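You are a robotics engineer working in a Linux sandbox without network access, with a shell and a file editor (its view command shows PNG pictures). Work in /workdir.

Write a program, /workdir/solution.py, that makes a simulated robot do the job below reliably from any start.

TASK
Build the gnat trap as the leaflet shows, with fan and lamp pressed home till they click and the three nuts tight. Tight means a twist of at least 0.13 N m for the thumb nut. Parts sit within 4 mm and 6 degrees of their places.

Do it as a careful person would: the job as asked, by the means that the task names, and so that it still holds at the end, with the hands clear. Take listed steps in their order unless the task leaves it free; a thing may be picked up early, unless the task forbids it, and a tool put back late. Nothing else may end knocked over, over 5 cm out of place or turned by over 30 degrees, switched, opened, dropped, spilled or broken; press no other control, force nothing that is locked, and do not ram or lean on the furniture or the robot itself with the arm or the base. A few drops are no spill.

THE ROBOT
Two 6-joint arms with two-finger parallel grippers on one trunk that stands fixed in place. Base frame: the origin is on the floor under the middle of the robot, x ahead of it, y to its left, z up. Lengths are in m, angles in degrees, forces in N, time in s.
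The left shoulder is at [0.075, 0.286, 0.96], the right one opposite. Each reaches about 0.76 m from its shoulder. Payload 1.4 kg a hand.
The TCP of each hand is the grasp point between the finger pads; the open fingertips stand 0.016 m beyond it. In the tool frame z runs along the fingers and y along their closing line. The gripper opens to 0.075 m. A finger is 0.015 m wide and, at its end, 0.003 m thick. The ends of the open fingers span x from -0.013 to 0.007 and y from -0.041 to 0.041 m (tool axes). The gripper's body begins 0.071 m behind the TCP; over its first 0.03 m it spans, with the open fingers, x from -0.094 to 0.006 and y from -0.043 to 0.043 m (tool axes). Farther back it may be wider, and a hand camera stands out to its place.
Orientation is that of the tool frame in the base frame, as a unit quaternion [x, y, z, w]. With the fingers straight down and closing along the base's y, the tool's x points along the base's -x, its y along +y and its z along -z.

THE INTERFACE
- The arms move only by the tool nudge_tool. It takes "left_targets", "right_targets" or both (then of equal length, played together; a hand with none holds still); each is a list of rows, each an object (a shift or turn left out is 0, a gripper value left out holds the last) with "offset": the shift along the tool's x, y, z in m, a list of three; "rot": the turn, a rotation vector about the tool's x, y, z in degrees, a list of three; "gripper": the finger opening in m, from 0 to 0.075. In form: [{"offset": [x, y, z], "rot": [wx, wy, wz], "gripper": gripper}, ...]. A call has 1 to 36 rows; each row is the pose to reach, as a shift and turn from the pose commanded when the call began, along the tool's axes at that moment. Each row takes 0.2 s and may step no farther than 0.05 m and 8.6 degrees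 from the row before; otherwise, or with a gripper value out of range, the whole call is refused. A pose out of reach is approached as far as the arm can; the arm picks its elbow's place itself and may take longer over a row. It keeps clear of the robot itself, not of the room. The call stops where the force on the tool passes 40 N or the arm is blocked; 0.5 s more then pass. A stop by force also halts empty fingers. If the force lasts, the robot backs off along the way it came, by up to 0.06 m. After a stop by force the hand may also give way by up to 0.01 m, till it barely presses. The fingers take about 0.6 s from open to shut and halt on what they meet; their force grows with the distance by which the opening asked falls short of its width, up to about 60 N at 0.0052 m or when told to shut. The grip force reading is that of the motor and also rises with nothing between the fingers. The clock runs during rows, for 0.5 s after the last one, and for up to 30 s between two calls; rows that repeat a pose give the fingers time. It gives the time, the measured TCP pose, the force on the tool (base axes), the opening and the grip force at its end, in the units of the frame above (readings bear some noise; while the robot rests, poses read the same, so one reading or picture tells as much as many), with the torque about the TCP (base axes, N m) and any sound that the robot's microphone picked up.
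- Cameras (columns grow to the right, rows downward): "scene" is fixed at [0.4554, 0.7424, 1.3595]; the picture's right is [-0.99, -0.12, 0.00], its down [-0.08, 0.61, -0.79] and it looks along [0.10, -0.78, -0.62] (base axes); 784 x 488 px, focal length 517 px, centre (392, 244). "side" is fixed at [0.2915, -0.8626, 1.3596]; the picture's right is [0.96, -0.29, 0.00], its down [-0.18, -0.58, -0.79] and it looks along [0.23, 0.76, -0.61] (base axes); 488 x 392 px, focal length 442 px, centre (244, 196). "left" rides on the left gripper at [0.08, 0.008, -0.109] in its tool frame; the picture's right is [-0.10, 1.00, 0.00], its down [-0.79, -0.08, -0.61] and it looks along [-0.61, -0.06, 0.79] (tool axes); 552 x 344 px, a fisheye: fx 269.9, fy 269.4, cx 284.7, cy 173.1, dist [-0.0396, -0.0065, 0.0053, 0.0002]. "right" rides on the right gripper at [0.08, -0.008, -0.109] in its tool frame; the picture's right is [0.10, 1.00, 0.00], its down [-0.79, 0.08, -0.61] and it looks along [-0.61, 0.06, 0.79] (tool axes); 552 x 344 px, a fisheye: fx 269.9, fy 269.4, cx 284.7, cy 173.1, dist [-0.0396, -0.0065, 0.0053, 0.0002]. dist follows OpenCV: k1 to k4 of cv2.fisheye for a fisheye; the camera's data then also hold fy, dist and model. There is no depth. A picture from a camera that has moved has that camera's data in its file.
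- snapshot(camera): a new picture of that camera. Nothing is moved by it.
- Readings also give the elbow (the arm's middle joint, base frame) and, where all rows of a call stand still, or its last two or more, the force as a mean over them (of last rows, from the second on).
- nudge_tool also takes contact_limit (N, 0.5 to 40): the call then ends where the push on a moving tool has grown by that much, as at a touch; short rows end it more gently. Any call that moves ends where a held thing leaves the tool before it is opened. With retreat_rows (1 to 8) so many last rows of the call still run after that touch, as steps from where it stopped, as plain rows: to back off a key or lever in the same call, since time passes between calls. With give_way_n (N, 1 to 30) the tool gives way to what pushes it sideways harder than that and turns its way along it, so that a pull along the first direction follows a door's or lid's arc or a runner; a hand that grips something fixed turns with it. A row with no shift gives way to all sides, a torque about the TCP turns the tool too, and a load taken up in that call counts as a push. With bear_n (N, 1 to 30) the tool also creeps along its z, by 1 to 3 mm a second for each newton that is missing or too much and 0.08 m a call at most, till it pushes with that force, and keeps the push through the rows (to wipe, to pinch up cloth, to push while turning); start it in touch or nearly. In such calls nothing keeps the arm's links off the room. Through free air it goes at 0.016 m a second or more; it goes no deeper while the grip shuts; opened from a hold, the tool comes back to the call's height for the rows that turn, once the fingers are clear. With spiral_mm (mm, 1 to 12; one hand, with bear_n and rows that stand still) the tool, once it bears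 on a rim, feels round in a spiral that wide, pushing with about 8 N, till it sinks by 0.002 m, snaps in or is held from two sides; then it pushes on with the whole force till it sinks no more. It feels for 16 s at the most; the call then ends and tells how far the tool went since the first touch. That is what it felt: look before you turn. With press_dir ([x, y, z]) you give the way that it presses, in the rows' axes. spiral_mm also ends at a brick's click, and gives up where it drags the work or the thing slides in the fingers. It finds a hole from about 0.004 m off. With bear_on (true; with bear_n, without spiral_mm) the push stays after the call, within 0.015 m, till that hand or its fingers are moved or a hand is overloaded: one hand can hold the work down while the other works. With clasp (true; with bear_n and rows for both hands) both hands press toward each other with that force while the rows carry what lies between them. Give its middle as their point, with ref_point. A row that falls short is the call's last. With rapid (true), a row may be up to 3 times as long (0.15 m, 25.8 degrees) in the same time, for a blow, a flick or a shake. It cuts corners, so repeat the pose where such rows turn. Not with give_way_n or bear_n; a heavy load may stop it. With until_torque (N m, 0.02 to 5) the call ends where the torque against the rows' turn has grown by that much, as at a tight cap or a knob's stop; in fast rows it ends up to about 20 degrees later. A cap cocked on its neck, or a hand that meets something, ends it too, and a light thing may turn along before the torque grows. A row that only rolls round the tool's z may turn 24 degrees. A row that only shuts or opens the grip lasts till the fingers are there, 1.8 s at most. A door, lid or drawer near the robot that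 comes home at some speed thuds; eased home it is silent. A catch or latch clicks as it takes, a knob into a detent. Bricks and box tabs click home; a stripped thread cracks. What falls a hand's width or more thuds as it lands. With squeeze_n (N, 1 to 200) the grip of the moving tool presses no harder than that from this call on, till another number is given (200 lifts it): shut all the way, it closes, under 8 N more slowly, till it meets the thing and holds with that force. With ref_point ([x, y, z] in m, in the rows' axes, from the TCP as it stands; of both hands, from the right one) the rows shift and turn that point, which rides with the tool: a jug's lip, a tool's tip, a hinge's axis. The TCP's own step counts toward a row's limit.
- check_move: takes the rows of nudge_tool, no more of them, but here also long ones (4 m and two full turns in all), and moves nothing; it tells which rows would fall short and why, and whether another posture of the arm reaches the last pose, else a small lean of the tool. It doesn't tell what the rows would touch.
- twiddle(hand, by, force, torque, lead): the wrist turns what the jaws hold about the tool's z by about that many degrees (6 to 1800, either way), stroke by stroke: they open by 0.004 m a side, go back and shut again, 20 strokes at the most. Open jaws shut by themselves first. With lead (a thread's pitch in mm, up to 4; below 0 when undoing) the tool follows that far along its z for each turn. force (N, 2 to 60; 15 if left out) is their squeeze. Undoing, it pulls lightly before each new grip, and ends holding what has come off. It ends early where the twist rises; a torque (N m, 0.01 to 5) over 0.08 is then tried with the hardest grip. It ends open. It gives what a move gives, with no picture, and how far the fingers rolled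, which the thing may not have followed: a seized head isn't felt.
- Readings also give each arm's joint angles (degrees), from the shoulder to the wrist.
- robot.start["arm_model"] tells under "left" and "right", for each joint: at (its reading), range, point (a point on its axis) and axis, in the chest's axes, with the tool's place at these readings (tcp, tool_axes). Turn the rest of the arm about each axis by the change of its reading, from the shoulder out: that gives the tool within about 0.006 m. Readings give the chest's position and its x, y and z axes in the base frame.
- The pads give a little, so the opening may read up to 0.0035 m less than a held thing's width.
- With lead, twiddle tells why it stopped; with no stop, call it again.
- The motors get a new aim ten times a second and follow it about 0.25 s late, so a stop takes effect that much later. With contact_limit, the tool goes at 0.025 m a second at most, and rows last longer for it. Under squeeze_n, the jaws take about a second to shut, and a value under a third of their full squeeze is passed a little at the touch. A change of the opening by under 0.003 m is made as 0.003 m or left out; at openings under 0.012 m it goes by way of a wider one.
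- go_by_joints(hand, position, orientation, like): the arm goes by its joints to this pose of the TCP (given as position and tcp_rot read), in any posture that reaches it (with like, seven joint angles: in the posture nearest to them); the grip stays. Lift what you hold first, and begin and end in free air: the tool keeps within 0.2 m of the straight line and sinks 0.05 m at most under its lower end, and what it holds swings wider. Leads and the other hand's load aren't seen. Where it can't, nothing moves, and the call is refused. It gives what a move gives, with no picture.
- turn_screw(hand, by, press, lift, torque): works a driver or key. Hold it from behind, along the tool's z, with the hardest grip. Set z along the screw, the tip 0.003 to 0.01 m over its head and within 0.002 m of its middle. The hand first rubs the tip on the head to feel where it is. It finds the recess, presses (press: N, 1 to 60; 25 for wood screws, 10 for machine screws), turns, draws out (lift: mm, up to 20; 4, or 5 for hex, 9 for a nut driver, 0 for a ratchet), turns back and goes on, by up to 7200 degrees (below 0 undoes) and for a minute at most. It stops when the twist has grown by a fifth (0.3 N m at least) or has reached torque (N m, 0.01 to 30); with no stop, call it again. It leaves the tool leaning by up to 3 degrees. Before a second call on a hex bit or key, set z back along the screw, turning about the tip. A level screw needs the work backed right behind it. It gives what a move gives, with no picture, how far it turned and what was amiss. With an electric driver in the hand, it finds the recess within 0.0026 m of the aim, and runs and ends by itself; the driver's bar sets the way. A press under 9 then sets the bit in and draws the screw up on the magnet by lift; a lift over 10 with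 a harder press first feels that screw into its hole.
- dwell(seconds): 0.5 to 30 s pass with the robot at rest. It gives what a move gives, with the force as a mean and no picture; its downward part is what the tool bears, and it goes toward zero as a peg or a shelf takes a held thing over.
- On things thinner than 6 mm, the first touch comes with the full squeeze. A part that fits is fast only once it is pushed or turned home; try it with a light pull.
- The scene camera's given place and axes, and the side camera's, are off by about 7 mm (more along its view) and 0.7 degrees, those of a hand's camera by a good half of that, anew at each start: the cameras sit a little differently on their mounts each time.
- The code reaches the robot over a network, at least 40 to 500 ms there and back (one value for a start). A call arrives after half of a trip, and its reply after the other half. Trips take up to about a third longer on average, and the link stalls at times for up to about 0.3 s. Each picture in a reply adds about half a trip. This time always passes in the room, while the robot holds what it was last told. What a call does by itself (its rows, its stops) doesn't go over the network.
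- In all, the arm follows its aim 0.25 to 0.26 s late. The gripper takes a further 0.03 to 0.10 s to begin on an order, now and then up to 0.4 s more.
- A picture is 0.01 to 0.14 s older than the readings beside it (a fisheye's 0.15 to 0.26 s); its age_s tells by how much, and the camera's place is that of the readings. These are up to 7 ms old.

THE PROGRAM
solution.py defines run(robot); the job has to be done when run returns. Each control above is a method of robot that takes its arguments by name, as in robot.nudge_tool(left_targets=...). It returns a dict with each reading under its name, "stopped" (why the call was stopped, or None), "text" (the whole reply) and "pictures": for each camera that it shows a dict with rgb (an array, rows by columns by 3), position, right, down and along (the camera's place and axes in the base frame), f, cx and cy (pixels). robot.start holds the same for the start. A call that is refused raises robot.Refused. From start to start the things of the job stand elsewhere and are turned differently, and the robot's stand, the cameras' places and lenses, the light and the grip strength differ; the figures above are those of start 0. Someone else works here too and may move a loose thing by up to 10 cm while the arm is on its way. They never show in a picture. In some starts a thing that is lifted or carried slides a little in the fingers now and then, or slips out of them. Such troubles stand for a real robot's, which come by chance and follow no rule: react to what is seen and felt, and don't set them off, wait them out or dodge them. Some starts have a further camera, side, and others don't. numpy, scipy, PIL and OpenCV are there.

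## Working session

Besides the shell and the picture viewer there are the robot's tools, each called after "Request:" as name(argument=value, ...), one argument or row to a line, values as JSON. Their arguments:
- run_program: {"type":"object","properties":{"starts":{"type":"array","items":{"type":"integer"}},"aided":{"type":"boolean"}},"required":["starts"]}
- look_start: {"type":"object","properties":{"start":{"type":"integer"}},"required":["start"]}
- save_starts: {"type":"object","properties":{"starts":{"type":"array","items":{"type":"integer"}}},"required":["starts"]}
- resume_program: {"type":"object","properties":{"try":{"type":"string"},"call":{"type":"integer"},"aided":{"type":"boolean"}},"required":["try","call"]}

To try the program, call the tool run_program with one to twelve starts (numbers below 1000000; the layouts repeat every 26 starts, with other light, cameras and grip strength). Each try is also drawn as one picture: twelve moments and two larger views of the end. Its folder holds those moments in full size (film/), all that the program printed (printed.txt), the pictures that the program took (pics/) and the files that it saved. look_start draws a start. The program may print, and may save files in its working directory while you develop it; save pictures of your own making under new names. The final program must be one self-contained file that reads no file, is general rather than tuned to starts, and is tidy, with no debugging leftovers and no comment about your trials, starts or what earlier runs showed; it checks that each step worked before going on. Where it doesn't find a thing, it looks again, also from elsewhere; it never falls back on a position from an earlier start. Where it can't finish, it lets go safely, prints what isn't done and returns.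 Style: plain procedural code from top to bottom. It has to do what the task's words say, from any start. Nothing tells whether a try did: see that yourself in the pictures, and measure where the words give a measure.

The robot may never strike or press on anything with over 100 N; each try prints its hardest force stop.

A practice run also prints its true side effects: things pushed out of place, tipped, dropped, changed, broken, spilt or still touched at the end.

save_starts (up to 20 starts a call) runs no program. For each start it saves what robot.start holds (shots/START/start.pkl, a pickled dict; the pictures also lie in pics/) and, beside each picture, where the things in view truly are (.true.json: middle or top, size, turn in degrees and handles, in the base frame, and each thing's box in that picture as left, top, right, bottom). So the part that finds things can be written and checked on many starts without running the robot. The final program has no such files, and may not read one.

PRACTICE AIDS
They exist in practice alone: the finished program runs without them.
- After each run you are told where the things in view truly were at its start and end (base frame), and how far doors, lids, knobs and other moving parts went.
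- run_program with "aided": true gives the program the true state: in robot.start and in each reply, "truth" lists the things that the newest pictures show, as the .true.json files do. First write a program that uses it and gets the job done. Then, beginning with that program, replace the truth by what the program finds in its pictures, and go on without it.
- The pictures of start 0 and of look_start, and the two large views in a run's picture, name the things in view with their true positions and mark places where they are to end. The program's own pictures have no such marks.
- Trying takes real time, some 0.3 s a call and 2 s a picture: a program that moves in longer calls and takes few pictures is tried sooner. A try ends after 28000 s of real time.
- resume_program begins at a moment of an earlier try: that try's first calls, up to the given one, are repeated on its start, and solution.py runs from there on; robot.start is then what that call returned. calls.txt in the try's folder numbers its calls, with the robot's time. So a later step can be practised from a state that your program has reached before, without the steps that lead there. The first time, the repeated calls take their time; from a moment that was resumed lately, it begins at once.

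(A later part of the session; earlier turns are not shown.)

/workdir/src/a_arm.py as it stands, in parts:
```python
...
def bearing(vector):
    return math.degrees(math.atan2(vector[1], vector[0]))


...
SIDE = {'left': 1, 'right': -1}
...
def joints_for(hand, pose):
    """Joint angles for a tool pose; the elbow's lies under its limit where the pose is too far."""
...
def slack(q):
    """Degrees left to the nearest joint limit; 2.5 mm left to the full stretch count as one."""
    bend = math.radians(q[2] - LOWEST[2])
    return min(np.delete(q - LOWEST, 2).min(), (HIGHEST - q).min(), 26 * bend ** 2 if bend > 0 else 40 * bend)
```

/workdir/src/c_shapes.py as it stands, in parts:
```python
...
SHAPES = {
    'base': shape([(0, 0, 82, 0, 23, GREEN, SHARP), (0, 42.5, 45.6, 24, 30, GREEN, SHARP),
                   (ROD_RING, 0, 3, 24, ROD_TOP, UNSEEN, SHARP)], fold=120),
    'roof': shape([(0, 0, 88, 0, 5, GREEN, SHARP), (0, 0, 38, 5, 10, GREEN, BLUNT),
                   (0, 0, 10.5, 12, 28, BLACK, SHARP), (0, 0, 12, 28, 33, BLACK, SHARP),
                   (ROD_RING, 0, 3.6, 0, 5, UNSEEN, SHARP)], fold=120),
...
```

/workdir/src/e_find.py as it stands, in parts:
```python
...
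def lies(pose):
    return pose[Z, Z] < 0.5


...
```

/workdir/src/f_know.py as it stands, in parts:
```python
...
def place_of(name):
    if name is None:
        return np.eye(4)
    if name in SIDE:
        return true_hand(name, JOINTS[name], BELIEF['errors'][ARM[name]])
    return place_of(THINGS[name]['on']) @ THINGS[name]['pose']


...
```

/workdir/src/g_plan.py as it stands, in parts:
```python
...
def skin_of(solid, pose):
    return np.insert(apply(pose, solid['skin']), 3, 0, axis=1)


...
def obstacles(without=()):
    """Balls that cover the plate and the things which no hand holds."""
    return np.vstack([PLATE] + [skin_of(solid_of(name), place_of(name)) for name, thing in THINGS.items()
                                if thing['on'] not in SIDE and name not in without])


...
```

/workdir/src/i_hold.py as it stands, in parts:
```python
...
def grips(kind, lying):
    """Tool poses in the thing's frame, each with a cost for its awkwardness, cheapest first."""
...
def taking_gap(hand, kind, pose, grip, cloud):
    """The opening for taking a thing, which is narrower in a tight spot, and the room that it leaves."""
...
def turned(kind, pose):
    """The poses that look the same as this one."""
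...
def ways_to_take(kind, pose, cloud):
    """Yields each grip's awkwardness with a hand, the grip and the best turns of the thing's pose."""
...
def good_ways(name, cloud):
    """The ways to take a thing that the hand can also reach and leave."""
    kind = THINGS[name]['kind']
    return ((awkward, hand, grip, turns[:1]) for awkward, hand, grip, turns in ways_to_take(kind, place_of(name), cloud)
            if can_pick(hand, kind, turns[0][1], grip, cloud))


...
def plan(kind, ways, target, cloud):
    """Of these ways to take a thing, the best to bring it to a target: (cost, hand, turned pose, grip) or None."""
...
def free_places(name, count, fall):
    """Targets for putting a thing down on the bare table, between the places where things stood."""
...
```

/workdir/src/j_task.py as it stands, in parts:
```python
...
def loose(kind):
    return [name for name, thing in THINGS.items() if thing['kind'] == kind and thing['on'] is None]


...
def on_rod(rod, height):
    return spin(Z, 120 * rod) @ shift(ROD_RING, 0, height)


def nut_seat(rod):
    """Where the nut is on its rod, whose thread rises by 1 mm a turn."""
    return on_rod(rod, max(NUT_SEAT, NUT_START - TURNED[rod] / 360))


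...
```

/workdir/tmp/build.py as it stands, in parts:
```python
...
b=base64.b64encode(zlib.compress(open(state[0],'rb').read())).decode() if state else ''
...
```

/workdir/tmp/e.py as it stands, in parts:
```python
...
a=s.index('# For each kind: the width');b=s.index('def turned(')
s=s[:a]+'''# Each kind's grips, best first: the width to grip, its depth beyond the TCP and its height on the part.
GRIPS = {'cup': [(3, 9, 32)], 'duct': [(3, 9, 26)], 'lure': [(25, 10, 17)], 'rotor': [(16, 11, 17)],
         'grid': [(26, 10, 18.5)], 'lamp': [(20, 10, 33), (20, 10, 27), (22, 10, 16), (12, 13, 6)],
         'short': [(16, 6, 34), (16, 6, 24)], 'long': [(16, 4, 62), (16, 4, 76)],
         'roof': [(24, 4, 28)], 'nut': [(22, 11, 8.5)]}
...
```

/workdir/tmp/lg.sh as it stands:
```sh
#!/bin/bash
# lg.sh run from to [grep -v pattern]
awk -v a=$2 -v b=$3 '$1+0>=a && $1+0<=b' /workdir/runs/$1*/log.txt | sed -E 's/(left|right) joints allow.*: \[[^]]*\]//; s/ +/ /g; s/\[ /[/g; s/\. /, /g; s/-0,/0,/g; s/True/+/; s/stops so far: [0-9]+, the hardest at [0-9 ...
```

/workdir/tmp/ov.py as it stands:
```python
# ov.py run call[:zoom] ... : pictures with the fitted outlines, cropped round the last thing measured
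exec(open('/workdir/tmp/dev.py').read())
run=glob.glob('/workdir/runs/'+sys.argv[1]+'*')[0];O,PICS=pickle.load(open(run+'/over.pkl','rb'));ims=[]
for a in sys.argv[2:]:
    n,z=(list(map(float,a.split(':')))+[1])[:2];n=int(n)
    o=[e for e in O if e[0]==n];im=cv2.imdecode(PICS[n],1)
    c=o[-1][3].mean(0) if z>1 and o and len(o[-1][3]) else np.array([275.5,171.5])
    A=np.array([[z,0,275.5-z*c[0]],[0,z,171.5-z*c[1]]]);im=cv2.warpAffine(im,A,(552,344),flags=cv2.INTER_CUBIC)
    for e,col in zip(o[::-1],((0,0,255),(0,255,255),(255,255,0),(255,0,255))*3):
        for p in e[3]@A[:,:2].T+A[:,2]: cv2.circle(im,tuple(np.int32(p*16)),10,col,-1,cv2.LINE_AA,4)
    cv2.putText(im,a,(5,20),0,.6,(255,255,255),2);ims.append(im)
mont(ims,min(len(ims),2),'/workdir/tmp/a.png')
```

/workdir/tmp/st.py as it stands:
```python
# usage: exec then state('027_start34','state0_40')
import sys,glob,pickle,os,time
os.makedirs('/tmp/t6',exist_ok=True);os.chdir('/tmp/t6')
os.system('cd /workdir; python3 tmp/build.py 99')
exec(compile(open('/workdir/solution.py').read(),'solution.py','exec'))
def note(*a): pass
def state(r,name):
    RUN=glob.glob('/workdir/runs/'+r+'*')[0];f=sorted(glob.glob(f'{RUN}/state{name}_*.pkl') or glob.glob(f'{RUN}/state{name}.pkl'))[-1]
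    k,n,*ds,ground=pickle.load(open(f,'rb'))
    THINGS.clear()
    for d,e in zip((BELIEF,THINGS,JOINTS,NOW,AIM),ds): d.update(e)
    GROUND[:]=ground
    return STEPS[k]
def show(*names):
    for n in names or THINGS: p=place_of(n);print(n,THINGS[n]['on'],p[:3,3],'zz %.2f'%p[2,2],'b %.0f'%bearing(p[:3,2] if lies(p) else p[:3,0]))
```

```bash
cd /workdir; W=150 tmp/lg.sh 032_start46 756 768 "lag|base" ; W=190 tmp/lg.sh 032_start46 1160 1290 "lag|  *\. | [lr] [0-9]+ t|see [lr][0-9]+ (roof|rack|block|base)|twist|idle|find [trb]" | head -40; echo; grep -h -B3 -A12 " thread " runs/032_start*/log.txt | grep -E "down|thread|seen" | sed -E 's/ +/ /g; s/\[ /[/' | awk '{printf "%s | ", $0} /seen/{print ""}' | cut -c1-150
```

```text
 757 r 2 t1682 z218.8 F [6.5 2.4 0.9] T0.01 gap19.6/29 
 758 r 2 t1683 z212.5 F [3.2 1.3 -0.2] T0.04 gap19.6/29 
 760 held nut12 [-0.6 0.1 1, 0, -0.3 0, ] 0.86 0.99 | still 0.86 0.99
 760 miss [-0.1 -0.5 11.4 -0.1 0, 0, ]
 761 r 3 t1686 z202.0 F [0.8 0.2 0, ] T0.01 gap19.6/28 
 763 held nut12 [0, 0, -0.1 0, -0.4 0, ] 0.81 0.94 | still 0.81 0.94
 763 miss [0.6 0.4 1.1 -0.1 -0.4 0.1]
 764 r 2 t1689 z201.0 F [-6, -2.8 -2.1] T0.01 gap19.6/29 
 765 r 4 t1690 z196.9 F [-3.4 -1, 4, ] T0.03 gap19.6/29 
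 765 down 0.0 [1.3 -0.1 1, ] 4.0
 765 thread 60
 766 r 15 t1694 z197.5 F [-2.7 -1.6 4, ] T-0.01 gap19.6/28 
 767 r 2 t1696 z196.8 F [3.1 0.6 0.8] T-0.03 gap26.5/0 
 768 r 5 t1697 z236.0 F [-2.8 -1.4 -1.5] T0.00 gap26.5/0 
1160 find nut 0.9 [535.6 -128.7 177, ] 0.06
1160 survey missing []
1160 == step 18 a nut real 8815 cpu 961
1160 TROUBLE no hand can reach the nut 1758
1202 find nut 0.87 [535.1 -126.8 176.4] 0.06
1202 survey missing []
1202 == step 18 a nut real 9006 cpu 1050
1202 plan nut 4 right 50 5.3
1205 see r1205 nut4 + 0.87 54 [-0.8 -0.6 -1.7 1.4 -0.4 0, ] chi 1
1207 see r1207 nut4 + 0.72 61 [-1.2 -0.4 0, -0.2 0.2 0, ] chi 1
1209 see r1209 nut4 + 0.79 53 [0.8 0.5 1.2 0.2 0.4 0, ] chi 1
1213 held nut4 [1.6 0.1 -1.1 -1.4 2.3 -1.6] 0.96 | still 0.96
1217 held nut4 [-0.1 0.1 0.9 0.2 0.4 0.2] 0.95 | still 0.95
1224 held nut4 SLID [0.8 0.3 -0.6 -0.4 1.1 -0.4] 0.85 0.87 | still 0.77 0.89
1224 miss [0.4 0.8 14.4 0.6 0.9 -0.3]
1227 held nut4 SLID [-0.4 -0.4 0.3 0.3 -3.5 0.3] 0.86 0.92 | still 0.8 0.9
1227 miss [1.2 0.5 1, 0, -3.3 0, ]
1229 down 0.0 [-0.7 -1.7 -0.3] 2.5
1229 thread 0
1234 see l1233 nut4 + 0.88 43 [0.6 -0.4 -0.2 1.1 -1.6 0, ] chi 1
1234 see r1234 nut4 + 0.72 64 [0.1 0.1 -0.3 -1.2 1, 0, ] chi 2
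1234 seen [+] [0.7 -0.2 -0.4 -0.1 -0.6 0, ]
1236 == step 18 a nut real 9124 cpu 1058
1236 plan turn nut 4 right 35 25.0 -75.0
1243 see l1242 nut4 + 0.97 29 [0, -0.3 -0.1 0, -0.1 0, ] chi 0
1243 see r1243 nut4 + 0.95 79 [0.3 0.1 0, 0.3 0.1 0, ] chi 1
1243 nut z 172.87 0 turn 0.16 base [520.5 -180.1] -17.42
1254 see l1253 nut4 None 1.00 13 [0, 0, 0, 0, 0, 0.] chi 0
1254 see r1254 nut4 + 0.99 83 [0, 0, 0, 0.1 0, 0, ] chi 0
1254 nut z 171.87 400.0 turn 0.34 base [520.4 -179.8] -17.77
1265 see l1264 nut4 None 0.75 12 [0, 0, 0, 0, 0, 0.] chi 0
1265 see r1265 nut4 + 0.93 81 [0, 0, 0, 0, 0.1 0, ] chi 0
1265 nut z 170.79 800.0 turn 0.25 base [520.3 -180, ] -18.01
1276 see l1275 nut4 None 1.00 10 [0.1 -0.1 0.1 0, 0, 0, ] chi 0
1276 see r1276 nut4 + 0.96 77 [0, 0, 0, 0, 0, 0.] chi 0
1276 nut z 169.67 1200.0 turn 0.41 base [519.9 -180, ] -18.42
1287 see l1286 nut4 None 1.00 13 [0.1 -0.1 0.1 0, 0, 0, ] chi 0
1287 see r1287 nut4 + 0.97 77 [0.1 0, 0, 0, 0, 0, ] chi 0
1287 nut z 168.56 1600.0 turn 0.18 base [519.4 -180, ] -18.6

 560 down 0.0 [1.9 -0.2 0.2] 2.1 |  560 thread 35 |  565 seen [True] [-0.1 0.2 0.1 -2.1 -0.6 0. ] | 
 716 down 0.0 [0.3 0.4 -1.3] 3.9 |  716 thread 40 |  721 seen [True] [0.3 0.7 0.4 -1. -0.6 0. ] | 
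 857 down 0.0 [0.6 -0.5 -0.4] 3.6 |  857 thread 60 |  862 seen [True] [-0.2 -0.6 0.6 -1.7 -0.3 -0. ] | 
 521 down 0.0 [1.1 -0.8 -0.2] 4.0 |  521 thread 25 |  526 seen [True] [-0. 0.1 1.3 -1.9 -1. 0. ] | 
 685 down 0.0 [1.1 -0.6 -0.2] 3.0 |  685 thread 55 |  690 seen [True] [2.6 -1.9 0.3 -0.3 -1.5 -0. ] | 
 959 down 0.0 [-0.3 -0.2 0.5] 5.7 |  959 thread 60 |  964 seen [True] [-0.1 0.6 1.8 1.4 -1.5 -0. ] | 
 604 down 0.0 [-0.5 -0.3 1.1] 5.2 |  604 thread 40 |  609 seen [True] [-1.2 -0.4 0.1 -1.9 -0.2 0. ] | 
 765 down 0.0 [1.3 -0.1 1. ] 4.0 |  765 thread 60 |  770 seen [True] [-1.1 -1. 5.6 1.4 0. -0. ] | 
 852 down 0.0 [-0.6 -0.3 0.2] 4.9 |  852 thread 25 |  857 seen [True] [-0.4 -0.3 -0.6 0.4 -0.9 -0. ] | 
1229 down 0.0 [-0.7 -1.7 -0.3] 2.5 | 1229 thread 0 | 1234 seen [True] [0.7 -0.2 -0.4 -0.1 -0.6 -0. ] | 
 637 down 0.0 [1.8 0.5 1.7] 6.6 |  637 thread 40 |  642 seen [True] [3.5 -1.6 -0.4 -0.6 0.1 0. ] | 
 755 down 0.0 [-0.1 -0.4 -0.2] 5.4 |  755 thread 60 |  760 seen [True] [0.2 -0.8 0.3 -2.3 -0.9 0. ] | 
 892 down 0.0 [-0.4 -0.8 -0.1] 6.3 |  892 thread 60 |  897 seen [True] [-0. -0.5 -0.8 1.6 0.5 -0. ] | 
 654 down 0.0 [0.6 -0.7 0.8] 4.5 |  654 thread 45 |  659 seen [True] [0.2 -0.8 0.4 -2.8 0.1 0. ] | 
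 794 down 0.0 [-0.5 -0.5 0.4] 1.0 |  794 thread 60 |  799 seen [True] [1. -1.4 -2. 0.8 -0.5 -0. ] | 
 928 down 0.0 [0.5 -0.2 -0.6] 4.3 |  928 thread 60 |  933 seen [True] [-0.5 0.7 1.3 1.3 -0.1 -0. ] | 
 591 down 0.0 [-0.3 -0.4 -0.4] 3.5 |  591 thread 35 |  596 seen [True] [1.5 -0.7 0.1 0.5 -1.8 -0. ] | 
 747 down 0.0 [0.3 -0.6 -0.4] 0.9 |  747 thread 60 |  752 seen [True] [-0.5 -1.7 0. 0.8 0.1 -0. ] | 
 876 down 0.0 [1. -0.2 -0.3] 3.7 |  876 thread 40 |  881 seen [True] [-0.8 0.2 1.1 -1.2 -1.1 0. ] | 
 560 down 0.0 [0.6 -0.1 -0. ] 4.4 |  560 thread 45 |  565 seen [True] [0. -0.5 -0.1 -1.7 0.5 -0. ] | 
 702 down 0.0 [1.9 -1.7 -0.1] 3.4 |  702 thread 60 |  707 seen [True] [0.4 -1.6 0.6 -3. 0.9 -0. ] | 
 822 down 0.0 [-0.6 -0.2 0.3] 4.7 |  822 thread 60 |  827 seen [True] [0.5 -0.8 -0.8 1.3 -1.3 0. ] | 
 531 down 0.0 [-0.2 -0.3 -0.1] 4.4 |  531 thread 50 |  536 seen [True] [0. -0.1 0. -1.4 -0.2 0. ] | 
 671 down 0.0 [-0.6 -0.2 0.2] 4.7 |  671 thread 60 |  676 seen [True] [1.2 -0.3 -1.2 1.8 0.4 -0. ] | 
 801 down 0.0 [-0.1 -1.8 -2.8] 1.3 |  801 thread 60 |  806 seen [True] [0.2 -1.8 -0.7 -2. 0.1 0. ] | 
 628 down 0.0 [-0.3 0.2 0. ] 4.3 |  628 thread 60 |  633 seen [True] [-0.5 0.9 1.4 0.7 -0.6 -0. ] | 
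 756 down 0.0 [1.1 -0.6 -0.3] 2.8 |  756 thread 60 |  761 seen [True] [0.3 -0.1 0.7 1.2 -0.5 -0. ] | 
 874 down 0.0 [-0.5 -0.4 0.1] 7.6 |  874 thread 60 |  879 seen [True] [0.2 -0.6 0.1 -2.2 -0.4 0. ] | 
 684 down 0.0 [0.1 0.6 -0.2] -0.5 |  684 thread 40 |  689 seen [True] [0.2 -0.1 -0. 0.4 -1.6 -0. ] | 
 946 down 0.0 [-0.2 -0.2 -1.2] 3.9 |  946 thread 25 |  951 seen [True] [0.3 -0.3 -0.2 -1.1 -0.5 0. ] | 
1067 down 0.0 [-0. 0.1 -1.1] 2.3 | 1067 thread 35 | 1072 seen [True] [0.9 -0.3 -0.1 -1.9 -0.6 -0. ] | 
 574 down 0.0 [-0.1 -0.3 -0.2] 2.0 |  574 thread 30 |  579 seen [True] [0.5 -0. 0.2 -1.6 -0.2 0. ] | 
 821 down 0.0 [0.2 -0.1 1.4] 3.1 |  821 thread 45 |  826 seen [True] [0.6 -0.4 0.1 1.1 -1.2 -0. ] | 
 977 down 0.0 [-0.5 0.2 -0.6] 3.2 |  977 thread 60 |  982 seen [True] [-1.3 2. 0.8 -0.1 -0.5 -0. ] | 
 627 down 0.0 [1.8 0.1 1.1] 2.0 |  627 thread 45 |  632 seen [True] [0.8 0.2 -3.2 0.1 -0.4 0. ] | 
```

```bash
cd /workdir; python3 tmp/ov.py 032_start46 762:4 763:4 769:4 770:4 776:3 780:2
```

```text
(no output)
```

View /workdir/tmp/a.png

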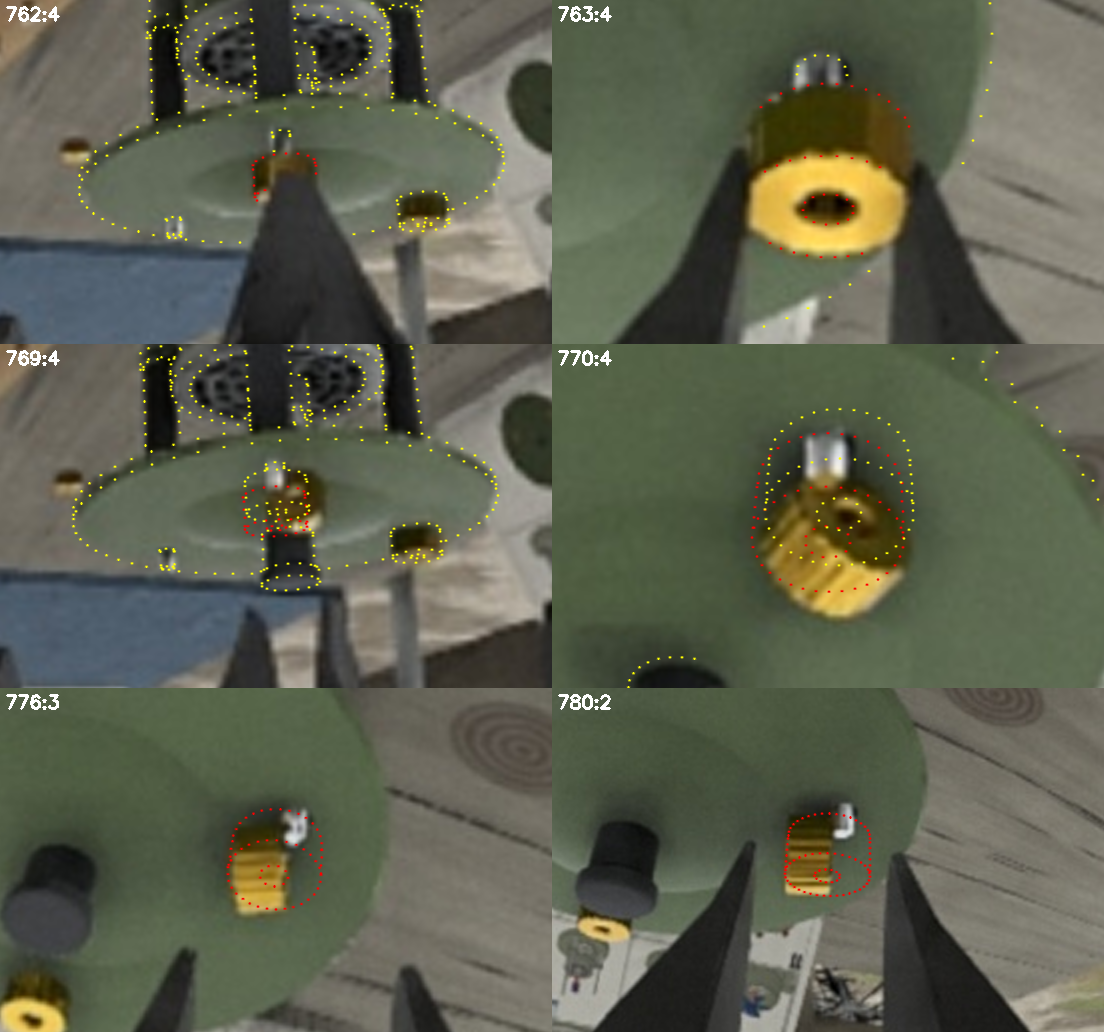

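```bash
cd /workdir; ls runs/032_start46 | grep state18; cat > tmp/sk2.py <<'EOF'
exec(open('/workdir/tmp/st.py').read())
for st in ('18_1034','18_1076','18_1118','18_1160','18_1202'):
    state('032_start46',st);n=loose('nut')[0];p=place_of(n);print(st,(inv(place_of('base'))@p)[:3,2:].T, [on_rod(r,0)[:2,3] for r in range(3)])
    cloud=obstacles([n]);pose=place_of(n)
    W=list(ways_to_take('nut',pose,cloud));G=list(good_ways(n,cloud));print(len(W),len(G))
    cl=np.vstack([cloud,skin_of(SHAPES['nut'],pose)]);res=[]
    for aw,grip in grips('nut',lies(pose)):
        for hand in SIDE:
            for opt in turned('nut',pose):
                t=opt@grip
                if abs(t[Z,Y])<.62 and t[Z,Z]<0 and slack(joints_for(hand,t))>0: res.append((round(float(taking_gap(hand,'nut',opt,grip,cl)[1]),1),hand,round(aw,1),round(math.degrees(math.acos(-t[Z,Z]))),round(float(t[Z,Y]),2)))
    print(sorted(res)[::-1][:6])
EOF
python3 tmp/sk2.py; cat src/e_find.py | sed -n 95,207p
```

```text
state18_1034.pkl
state18_1076.pkl
state18_1118.pkl
state18_1160.pkl
state18_1202.pkl
state18_1236.pkl
18_1034 [[  0.4   0.9   0.1]
 [ -3.7  54.8 176.9]] [array([64.,  0.]), array([-32. ,  55.4]), array([-32. , -55.4])]
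8 8
[(3.0, 'right', 1.6, 35, 0.07), (2.9, 'right', 1.2, 15, -0.06), (2.2, 'right', 0.9, 15, -0.06), (2.2, 'right', 0.8, 25, 0.07), (2.1, 'right', 1.4, 25, -0.06), (1.9, 'right', 1.8, 45, 0.07)]
18_1076 [[  0.4   0.9   0.1]
 [ -3.4  55.1 176.5]] [array([64.,  0.]), array([-32. ,  55.4]), array([-32. , -55.4])]
8 8
[(2.9, 'right', 1.6, 33, 0.07), (2.5, 'right', 0.8, 23, 0.07), (2.4, 'right', 1.2, 14, -0.06), (2.3, 'right', 0.9, 14, -0.06), (2.0, 'right', 1.8, 43, 0.07), (2.0, 'right', 1.4, 23, -0.06)]
18_1118 [[  0.4   0.9   0.1]
 [ -3.7  54.7 176.9]] [array([64.,  0.]), array([-32. ,  55.4]), array([-32. , -55.4])]
8 8
[(3.1, 'right', 1.2, 14, -0.06), (2.5, 'right', 1.6, 34, 0.07), (2.4, 'right', 1.4, 24, 0.07), (2.0, 'right', 1.4, 24, -0.06), (1.9, 'right', 0.9, 14, -0.06), (1.7, 'right', 1.8, 44, -0.06)]
18_1160 [[  0.4   0.9   0.1]
 [ -3.6  54.4 177.1]] [array([64.,  0.]), array([-32. ,  55.4]), array([-32. , -55.4])]
8 8
[(3.2, 'right', 1.2, 14, -0.06), (2.6, 'right', 1.6, 33, 0.07), (2.2, 'right', 1.4, 23, -0.06), (1.9, 'right', 1.8, 43, -0.06), (1.9, 'right', 1.4, 23, 0.07), (1.8, 'right', 1.9, 53, 0.07)]
18_1202 [[  0.4   0.9   0.1]
 [ -4.   54.9 176.8]] [array([64.,  0.]), array([-32. ,  55.4]), array([-32. , -55.4])]
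9 9
[(2.8, 'right', 1.6, 34, 0.07), (2.8, 'right', 1.2, 14, -0.06), (2.1, 'right', 0.8, 24, 0.07), (2.0, 'right', 0.9, 14, -0.06), (1.8, 'right', 1.4, 24, 0.07), (1.7, 'right', 1.8, 44, 0.07)]
        halo, rim = points + edges[depth.argmax(1)] * [9, 9, 0], depth.max(1) > -2
        return share(points, colours) - share(halo[rim], colours[rim])

    scores = np.array([score(pose) for pose in poses])
    best = np.where(taken, 0, scores.max(0))
    peaks = np.argwhere((best == cv2.dilate(best, np.ones((13, 13)))) & (best > 0.05))
    return sorted([(best[i, j], shift(table_grid(CELL)[i, j]) @ poses[scores[:, i, j].argmax()])
                   for i, j in peaks], key=lambda match: -match[0])


def resting_spread(pose, slide, turn, rock=1):
    """The covariance, about its own axes, of a thing that may have slid and turned on the table."""
    axes = np.kron(np.eye(2), pose[:3, :3])
    tilt = 0.05 if pose[Z, Z] > 0.9 else 1.5
    return axes.T @ np.diag([slide, slide, rock * (0.2 + tilt / 2), rock * tilt, rock * tilt, turn]) ** 2 @ axes


def settle(kind, pose, views, others, tumbled=False):
    """Brings a rough pose onto the edges in the views; also gives the share that found an edge."""
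    solid = SHAPES[kind]
    views = sorted([view for view in views if in_picture(view, apply(pose, solid['skin'][::7]))[1].mean() > 0.3],
                   key=lambda view: norm((view['pose'] - pose)[:3, 3]))[:6]
    for slide in (8, 2, 1):
        if slide == 2 and kind in ('trap', 'roof', 'duct', 'rotor'):
            pose = max((pose @ spin(Z, angle) for angle in np.arange(-0.5, 0.5, 0.025) * solid['fold']),
                       key=lambda turned: sharpness(solid, turned, views, others))
        spread = np.eye(6) * (1 + slide) ** 2 if tumbled else resting_spread(pose, slide, 1 + slide)
        matrix, vector, support, count = fit(solid, pose, spread, views, others)
        pose = pose @ screw(spread @ np.linalg.solve(np.eye(6) + matrix @ spread, vector))
    return pose, support * count / (count + 10)


def search(kinds, views, known, hints):
    """Finds things of these kinds beside the known ones, by their colours and at the hinted poses.
    Known things, hints and finds are each a kind with a pose."""
    def wanted(kind):
        return [other for other, _ in found].count(kind) < kinds.count(kind)

    def take(kind, pose):
        apart = [norm(apply(place, SHAPES[other]['skin'].mean(0)) - apply(pose, SHAPES[kind]['skin'].mean(0)))
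                 for other, place in found if other != 'rack']
        if wanted(kind) and min(apart, default=99) > (15 if kind in SIZES[-1] else 40):
            found.append((kind, pose))

    def off_rack(points):
        racks = [pose for kind, pose in found if kind == 'rack'] or [shift(0, 0, 0)]
        return (np.abs(apply(inv(racks[0]), points)[..., :2]) - RACK).max(-1)

    votes, cells, found = colour_votes(views), table_grid(CELL), []
    for size in SIZES:
        bodies, doubtful = [(SHAPES[kind], pose) for kind, pose in known + found], []
        taken = np.uint8(np.hypot(cells[..., X] - 60, np.abs(cells[..., Y]) - 300) > 770)
        for kind, pose in known + found:
            if kind != 'rack' and pose[Z, 3] < 20:
                corners = (apply(pose, SHAPES[kind]['skin']) - cells[0, 0])[:, 1::-1] / CELL
                cv2.fillConvexPoly(taken, cv2.convexHull(np.int32(np.rint(corners))), 1)
        if size is SIZES[-1]:
            # Against the orange rack, grey looks like wood.
            votes[GREY] += votes[WOOD] * (off_rack(cells) < 0)
        for kind in filter(wanted, size):
            trials = [(0.45, pose) for other, pose in hints if other == kind]
            matches = [match for poses in postures(kind) for match in colour_matches(kind, poses, votes, taken)]
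            for score, pose in sorted(matches, key=lambda match: -match[0])[:4 + 10 * kinds.count(kind)]:
                off = off_rack(pose[:3, 3])
                trials += [(score, pose)] * int(off > -9) + [(score, shift(0, 0, 10) @ pose)] * int(off < 9)
            for score, pose in trials:
                if wanted(kind):
                    pose, support = settle(kind, pose, views, bodies)
                    # The gaps between the planks look much like lying spacers.
                    score = support + score / 3 - 0.1 * (kind in SPACERS and lies(pose))
                    note('  find', kind, score, pose[:3, 3], pose[Z, Z]) if score > 0.55 else 0
                    if score > 0.85:
                        take(kind, pose)
                    elif score > 0.68:
                        doubtful.append((score, kind, pose))
        for _, kind, pose in sorted(doubtful, key=lambda find: -find[0]):
            take(kind, pose)
    for kind in filter(wanted, GRIPS):
        for pose in strays(kind, votes, views, [(SHAPES[other], place) for other, place in known + found]):
            take(kind, pose)
    return found


def strays(kind, votes, views, others):
    """The poses of parts of a kind that have fallen onto other things, best first."""
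    def apart(pose):
        skin = apply(pose, SHAPES[kind]['skin'][::3])
        inside = np.min([distance(solid, apply(inv(place), skin)) for solid, place in others], 0) < -2
        return inside.mean() < 0.06 and all(norm(apply(place, solid['skin'].mean(0)) - skin.mean(0)) > 15
                                            for solid, place in others if solid is SHAPES[kind])

    nowhere = np.zeros(votes.shape[2:], bool)
    matches = sorted([match for poses in tumbles(kind) for match in colour_matches(kind, poses, votes, nowhere)[:12]],
                     key=lambda match: -match[0])
    trials = itertools.islice(filter(apart, [pose for _, pose in matches]), 50)
    fits = sorted([settle(kind, pose, views, others, True) for pose in trials], key=lambda found: -found[1])
    note('  stray', kind, *[(round(support, 2), pose[:3, 3].round(), pose[:3, Z].round(2).tolist(), apart(pose)) for pose, support in fits[:5]])
    return [pose for pose, support in fits if support > 0.6 and apart(pose)]


def leaflet_pose(points):
    """The pose of the leaning board on which most features above the far table lie."""
    points = points[(np.abs(points - [850, 0, 170]) < [200, 650, 150]).all(1)]
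    triples = RANDOM.choice(points, (500, 3))
    normals = unit(np.cross(triples[:, 1] - triples[:, 0], triples[:, 2] - triples[:, 0]))
    on = ((np.abs(np.einsum('tpi,ti->tp', points - triples[:, :1], normals)) < 3)
          & (np.abs(np.abs(normals[:, 2:]) - 0.5) < 0.2))
    best = on.sum(1).argmax()
    back = normals[best] * np.sign(normals[best, X])
    pose = spin(Z, bearing(back)) @ spin(Y, -math.degrees(math.asin(back[Z])))
    low, high = np.percentile(apply(inv(pose), points[on[best]]), (1, 99), axis=0)
    pose = pose @ shift((low + high) / 2)
    return pose @ shift(0, 0, -pose[Z, 3] / pose[Z, Z])
```

```bash
cd /workdir; W=170 tmp/lg.sh 032_start45 822 935 "lag|find [trb]| [lr] [0-9]+ t[0-9]+ z2[3-9]"; echo; W=170 tmp/lg.sh 032_start63 742 800 "lag|find [trb]| [lr] [0-9]+ t[0-9]+ z2[3-9]"; echo;  W=170 tmp/lg.sh 032_start47 254 305 "lag|find [^r]| [lr] [0-9]+ t[0-9]+ z2[3-9]"
```

```text
 822 l 5 t2074 z225.3 F [-0.9 0.5 -0.3] T-0.01 gap30.4/0 
 824 see r823 base + 0.67 487 [0, 0.1 0, 0, 0, -0.2] chi 0
 824 see l824 base + 0.62 466 [0.2 0.6 -0.6 0.1 0, 0.3] chi 1
 824 see r823 nut13 + 0.79 33 [0, 0, 0, 0, 0, 0.] chi 0
 824 see l824 nut13 + 0.79 57 [-0.2 0.2 0, 0, 0, 0, ] chi 3
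 824 tight False 167.0 2430.0 base [498.5 -42.5] -1.4
 827 == step 18 a nut real 7998 cpu 396
 827 plan nut 11 right 20 0.7
 829 r 15 t2097 z111.7 F [0.2 -0.2 0.5] T0.03 gap36.1/0 
 830 see r830 nut11 + 0.94 51 [-0.5 -0.4 -0.2 0, 0, 0, ] chi 0
 831 r 3 t2099 z55.3 F [-3.7 1.7 0.5] T0.02 gap36.1/0 
 832 see r832 nut11 + 0.90 70 [0, 0.1 -0.1 0, 0, 0, ] chi 0
 833 r 6 t2102 z18.3 F [-0.2 -0.3 1, ] T0.02 gap36.1/0 
 834 see r834 nut11 + 0.90 78 [-0.1 -0.2 0.2 0, 0, 0, ] chi 0
 835 r 2 t2104 z17.6 F [0.9 -0.6 0.4] T0.00 gap36.1/0 
 836 r 2 t2106 z16.8 F [1.2 -1.1 -0.2] T-0.01 gap20.5/32 30 
 837 r 2 t2107 z21.0 F [1.6 -0.3 -1, ] T0.05 gap20.5/32 
 838 held nut11 [-0.3 0.6 -0.8 1.5 -1.4 -0.5] 0.99 | still 0.99
 839 r 4 t2111 z42.5 F [1.2 0.2 -1.7] T-0.03 gap20.5/31 
 840 r 32 t2113 z64.0 F [1.7 -0.6 -0.7] T0.00 gap0.0/22 stopped in row 5 (right hand): the held thing left the tool; the commanded pose is now the measured one
 840 TROUBLE a part slipped out of the fingers 1087
 841 r 2 t2115 z63.9 F [1.6 -1.1 -0.3] T-0.03 gap0.0/22 
 842 r 2 t2116 z64.0 F [0.2 -0.4 -0.9] T0.00 gap27.0/0 
 843 r 2 t2118 z64.2 F [-2, -0.2 0.3] T-0.01 gap36.9/0 
 862 l 17 t2164 z310.8 F [1, -0.8 1.2] T-0.03 gap74.9/0 
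 881 r 12 t2209 z313.6 F [-1.1 -0.7 -0.6] T0.01 gap74.9/0 
 885 find nut 1.02 [572.1 -489.4 -0.1] 1.0
 885 survey missing []
 885 == step 18 a nut real 8297 cpu 533
 885 plan nut 4 right 20 0.7
 887 r 14 t2255 z111.0 F [-2.6 2.2 0.5] T0.00 gap36.1/0 
 888 see r888 nut4 + 0.83 52 [1, 0.2 0.4 0, -0.1 0, ] chi 0
 889 r 3 t2257 z56.0 F [-3, 1.2 0.5] T0.02 gap36.1/0 
 890 see r890 nut4 False 0.26 70 [-0.4 -2.3 0.8 0, -0.1 0, ] chi 2 0.20 70 [-4, 4.2 -0.3 0, 0, 0, ] chi 1
 890 TROUBLE the nut is not where it was 1479
 891 r 2 t2260 z54.7 F [-0.1 0.2 -0.5] T0.00 gap46.0/0 
 910 l 13 t2303 z313.1 F [0.3 -0.5 1.5] T0.00 gap74.9/0 
 929 r 14 t2346 z306.3 F [1.4 0.8 1.3] T0.02 gap74.9/0 
 933 find nut 1.1 [518.9 -471.5 0.5] 1.0
 933 survey missing []
 933 == step 18 a nut real 8568 cpu 629
 933 plan nut 4 right 10 0.5
 935 r 24 t2393 z127.1 F [-1, 0.3 -0.5] T0.02 gap36.1/0 

 742 r 6 t1735 z228.2 F [2.9 2.2 1.1] T0.01 gap30.0/0 
 744 see l743 base + 0.63 719 [-1, 3, 0, 0, 0, -2.8] chi 8
 744 see r744 base + 0.46 265 [0.1 0.4 0.4 0, 0, 0, ] chi 1 0.69 267 [2.1 0.9 -0.1 0, 0.1 -2.2] chi 1
 744 see l743 nut11 + 0.93 28 [-0.3 -2.5 0, 0, 0, 0, ] chi 4
 744 see r744 nut11 + 0.86 35 [0, 0.1 0, 0, 0, 0, ] chi 0
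 744 tight False 167.0 2550.0 base [580, -54.5] -2.32
 746 == step 17 a nut real 6662 cpu 344
 746 plan nut 12 left 35 1.0
 748 l 30 t1762 z116.8 F [-2.2 3.7 -0.3] T0.00 gap35.9/0 
 749 see l749 nut12 + 0.96 52 [1.4 -0.7 0.6 0, -0.1 0, ] chi 0
 750 l 5 t1764 z63.0 F [2.5 -2.9 -1, ] T0.05 gap35.9/0 
 751 see l751 nut12 False 0.15 75 [-0.8 -0.7 -0.4 0, 0.1 0, ] chi 0 0.27 74 [-6.1 -20, -0.2 0, 0, 0, ] chi 11
 751 TROUBLE the nut is not where it was 1479
 752 l 2 t1766 z64.1 F [-0.4 0.5 -1.3] T0.04 gap45.9/0 
 772 l 14 t1808 z307.5 F [0.8 0.2 1.2] T0.00 gap75.1/0 
 791 r 15 t1847 z302.4 F [1.6 1.5 0.2] T0.03 gap75.1/0 
 795 find nut 0.99 [692, -94, 0.] 1.0
 795 find nut 1.11 [379.3 -82.8 0.4] 1.0
 795 survey missing []
 795 == step 17 a nut real 6913 cpu 428
 795 plan nut 5 left 35 0.8
 797 l 28 t1896 z133.3 F [0.5 -0.1 0.8] T0.01 gap35.9/0 
 798 see l798 nut5 + 0.76 49 [-0.6 -0.3 -0.8 0, 0.1 0, ] chi 0
 799 l 33 t1904 z63.7 F [-2, 1.5 0.4] T-0.03 gap35.9/0 
 800 see l800 nut5 + 0.96 75 [-0.3 0.8 0.5 0, -0.1 0, ] chi 0

 255 == step 7 the fan real 2595 cpu 293
 255 plan rotor left 25 1.2
 257 l 12 t774 z133.9 F [0.5 0, 0.2] T0.02 gap30.0/0 
 258 see l258 rotor + 0.93 125 [0.5 -0.6 0.2 0, 0, -0.3] chi 0
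 259 l 13 t779 z68.9 F [1, -0.4 -0.2] T0.04 gap30.0/0 
 260 see l260 rotor False 0.14 175 [1.3 -0.5 0.5 0, -0.1 0.2] chi 1 0.13 174 [0.8 -5.9 -0.1 0, 0, 5.5] chi 2
 260 TROUBLE the rotor is not where it was 1479
 261 l 2 t781 z68.9 F [-1.1 -0.4 0.3] T0.03 gap40.0/0 
 299 r 14 t875 z315.0 F [0.2 0.4 0.9] T0.03 gap75.0/0 
 303 find roof 0.84 [546.6 -300.1 -0.2] 1.0
 303 find roof 0.93 [546.6 -300.1 -0.1] 1.0
 303 find rack 0.98 [321.7 -253.1 -0.8] 1.0
 303 find rotor 1.11 [312.6 179.3 -0.1] 1.0
 303 survey missing []
 303 == step 7 the fan real 2958 cpu 370
 303 plan rotor right 25 0.9
 305 r 36 t926 z139.1 F [1.1 1.6 -0.1] T0.05 gap31.1/0 
```

```bash
cd /workdir; sed -n 1,60p src/e_find.py; cat > tmp/sk2.py <<'EOF'
exec(open('/workdir/tmp/st.py').read())
state('032_start46','18_1034');n=loose('nut')[0]
cloud=obstacles([n]);G=list(good_ways(n,cloud));target=(place_of('base')@nut_seat(2),5,0)
print([(h,round(math.degrees(math.acos(-g[Z,Z])))) for _,h,g,t in G])
for place in free_places(n,24,0):
    t=time.time();a=plan('nut',G,place,cloud);W=list(ways_to_take('nut',place[0],cloud));b=plan('nut',W,target,cloud)
    print(place[0][:3,3],lies(place[0]),round(bearing(place[0][:3,Z])),a and round(a[0],1),b and round(b[0],1),sorted({round(math.degrees(math.acos(-g[Z,Z]))) for _,h,g,t in W})[:5])
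EOF
python3 tmp/sk2.py
```

```text
# ------------------------------------------------------------------------------- finding things

# Each colour's tone beside that of the table: log red/green, log blue/yellow, log brightness.
TONES = np.array([(0, 0, -0.1), (-0.16, -0.12, -0.5), (-0.04, 0.1, 0.1), (-0.03, 0.08, -1.1),
                  (0.13, -0.75, 0), (0.2, -0.35, 0.1), (-0.4, 0.65, -0.1), (0.25, 0.6, 0),
                  (-0.08, -0.33, -0.3)])
LEVELS = np.r_[1, 4:24:4, 24:200:8]
CELL = 3
RACK = (52, 75)
SIZES = [('trap', 'roof', 'duct', 'rack'), ('block', 'grid', 'cup', 'rotor'),
         ('lamp', 'lure', 'nut', 'long', 'short')]
KINDS = [kind for size in SIZES for kind in size] + ['nut', 'long', 'short'] * 2
SPACERS = ('short', 'long')
REVERSIBLE = (*SPACERS, 'nut')


def tones(view):
    red, green, blue = np.log(cv2.GaussianBlur(view['rgb'] + np.float32(8), (0, 0), 1)).transpose(2, 0, 1)
    return np.dstack([red - green, blue - (red + green) / 2, (red + green + blue) / 3])


def table_tone(views):
    found = []
    for view in views:
        pixels, shown = in_picture(view, lattice(steps(400, 700, 9), steps(-500, 500, 9), [0]))
        found.append(sample(tones(view), pixels[shown]))
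    return np.median(np.vstack(found), 0)


def paint(view, table):
    """Names each pixel's colour, given the table's tone in this camera."""
    tone = tones(view) - table.astype(np.float32)
    wooden = (norm(tone[..., :2] * [2, 1], axis=2) < 0.03) & (view['free'] > 0)
    if wooden.sum() > 3000:
        tone[..., 2] -= np.median(tone[wooden, 2])
    unlike = [(((tone - colour) * np.float32([2, 1, 0.13])) ** 2).sum(2) for colour in TONES.astype(np.float32)]
    view['colours'] = np.argmin(unlike, 0).astype(np.uint8)


def colour_votes(views):
    """For each colour and each cell of the space over the table, the percentage of views that see it there."""
    layers = []
    for height in LEVELS:
        cells = table_grid(CELL, height)
        votes = np.zeros((UNSEEN, *cells.shape[:2]))
        for view in views:
            near = np.nonzero(norm(cells - view['pose'][:3, 3], axis=2) < 560)
            pixels, shown = in_picture(view, cells[near])
            votes[(sample(view['colours'], pixels, cv2.INTER_NEAREST), *near)] += shown
        layers.append(np.uint8(100 * votes / (votes.sum(0) + 0.2)))
    return np.stack(layers, 1)


def lies(pose):
    return pose[Z, Z] < 0.5


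def postures(kind):
    """The ways in which the kind may rest on the table, each as a list of turned poses."""
    solid = SHAPES[kind]
[('right', 60), ('right', 70), ('right', 80), ('right', 100), ('right', 110), ('right', 120), ('right', 130), ('right', 140)]
[437.6  -3.7   0. ] False 0 None 0.6 [0, 5, 10, 15, 20]
[ 324.2 -273.9    0. ] False 0 None 0.6 [0, 5, 10, 15, 20]
[ 334.9 -265.4    0. ] False 0 None 0.6 [0, 5, 10, 15, 20]
[543.9  -8.2   0. ] False 0 None 0.6 [5, 10, 15, 20, 25]
[430.3  97.9   0. ] False 0 None 0.6 [0, 5, 10, 15, 20]
[ 400.4 -227.3    0. ] False 0 None 0.6 [5, 10, 15, 20, 25]
[ 366.  -542.5    0. ] False 0 None 0.6 [0, 5, 10, 15, 20]
[ 379.6 -488.6    0. ] False 0 None 0.6 [0, 5, 10, 15, 20]
[ 382.4 -243.3    0. ] False 0 None 0.6 [0, 5, 10, 15, 20]
[637.7 135.1   0. ] False 0 None 1.7 [30, 35, 40, 45, 50]
[581.1 -73.6   0. ] False 0 None 1.2 [5, 10, 15, 25, 30]
[ 345.  -480.4    0. ] False 0 None 0.6 [0, 5, 10, 15, 20]
[ 519.  -496.1    0. ] False 0 None 0.6 [0, 5, 10, 15, 20]
[ 334.8 -330.     0. ] False 0 None 0.6 [0, 5, 10, 15, 20]
[ 352.4 -204.8    0. ] False 0 None 0.6 [0, 5, 10, 15, 20]
[ 415.2 -581.2    0. ] False 0 None 0.6 [0, 5, 10, 15, 20]
[426.5 -55.1   0. ] False 0 None 0.6 [0, 5, 10, 15, 20]
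[ 394.7 -553.8    0. ] False 0 None 0.6 [0, 5, 10, 15, 20]
[ 343.  -262.6    0. ] False 0 None 0.6 [0, 5, 10, 15, 20]
[ 414.  -568.3    0. ] False 0 None 0.6 [0, 5, 10, 15, 20]
[ 387.7 -476.3    0. ] False 0 None 0.6 [0, 5, 10, 15, 20]
[577.5 149.5   0. ] False 0 None 1.3 [0, 5, 10, 15, 20]
[482.3 -25.2   0. ] False 0 None 0.6 [0, 5, 10, 15, 20]
[557.7 116.3   0. ] False 0 None 1.2 [0, 5, 10, 15, 20]
```

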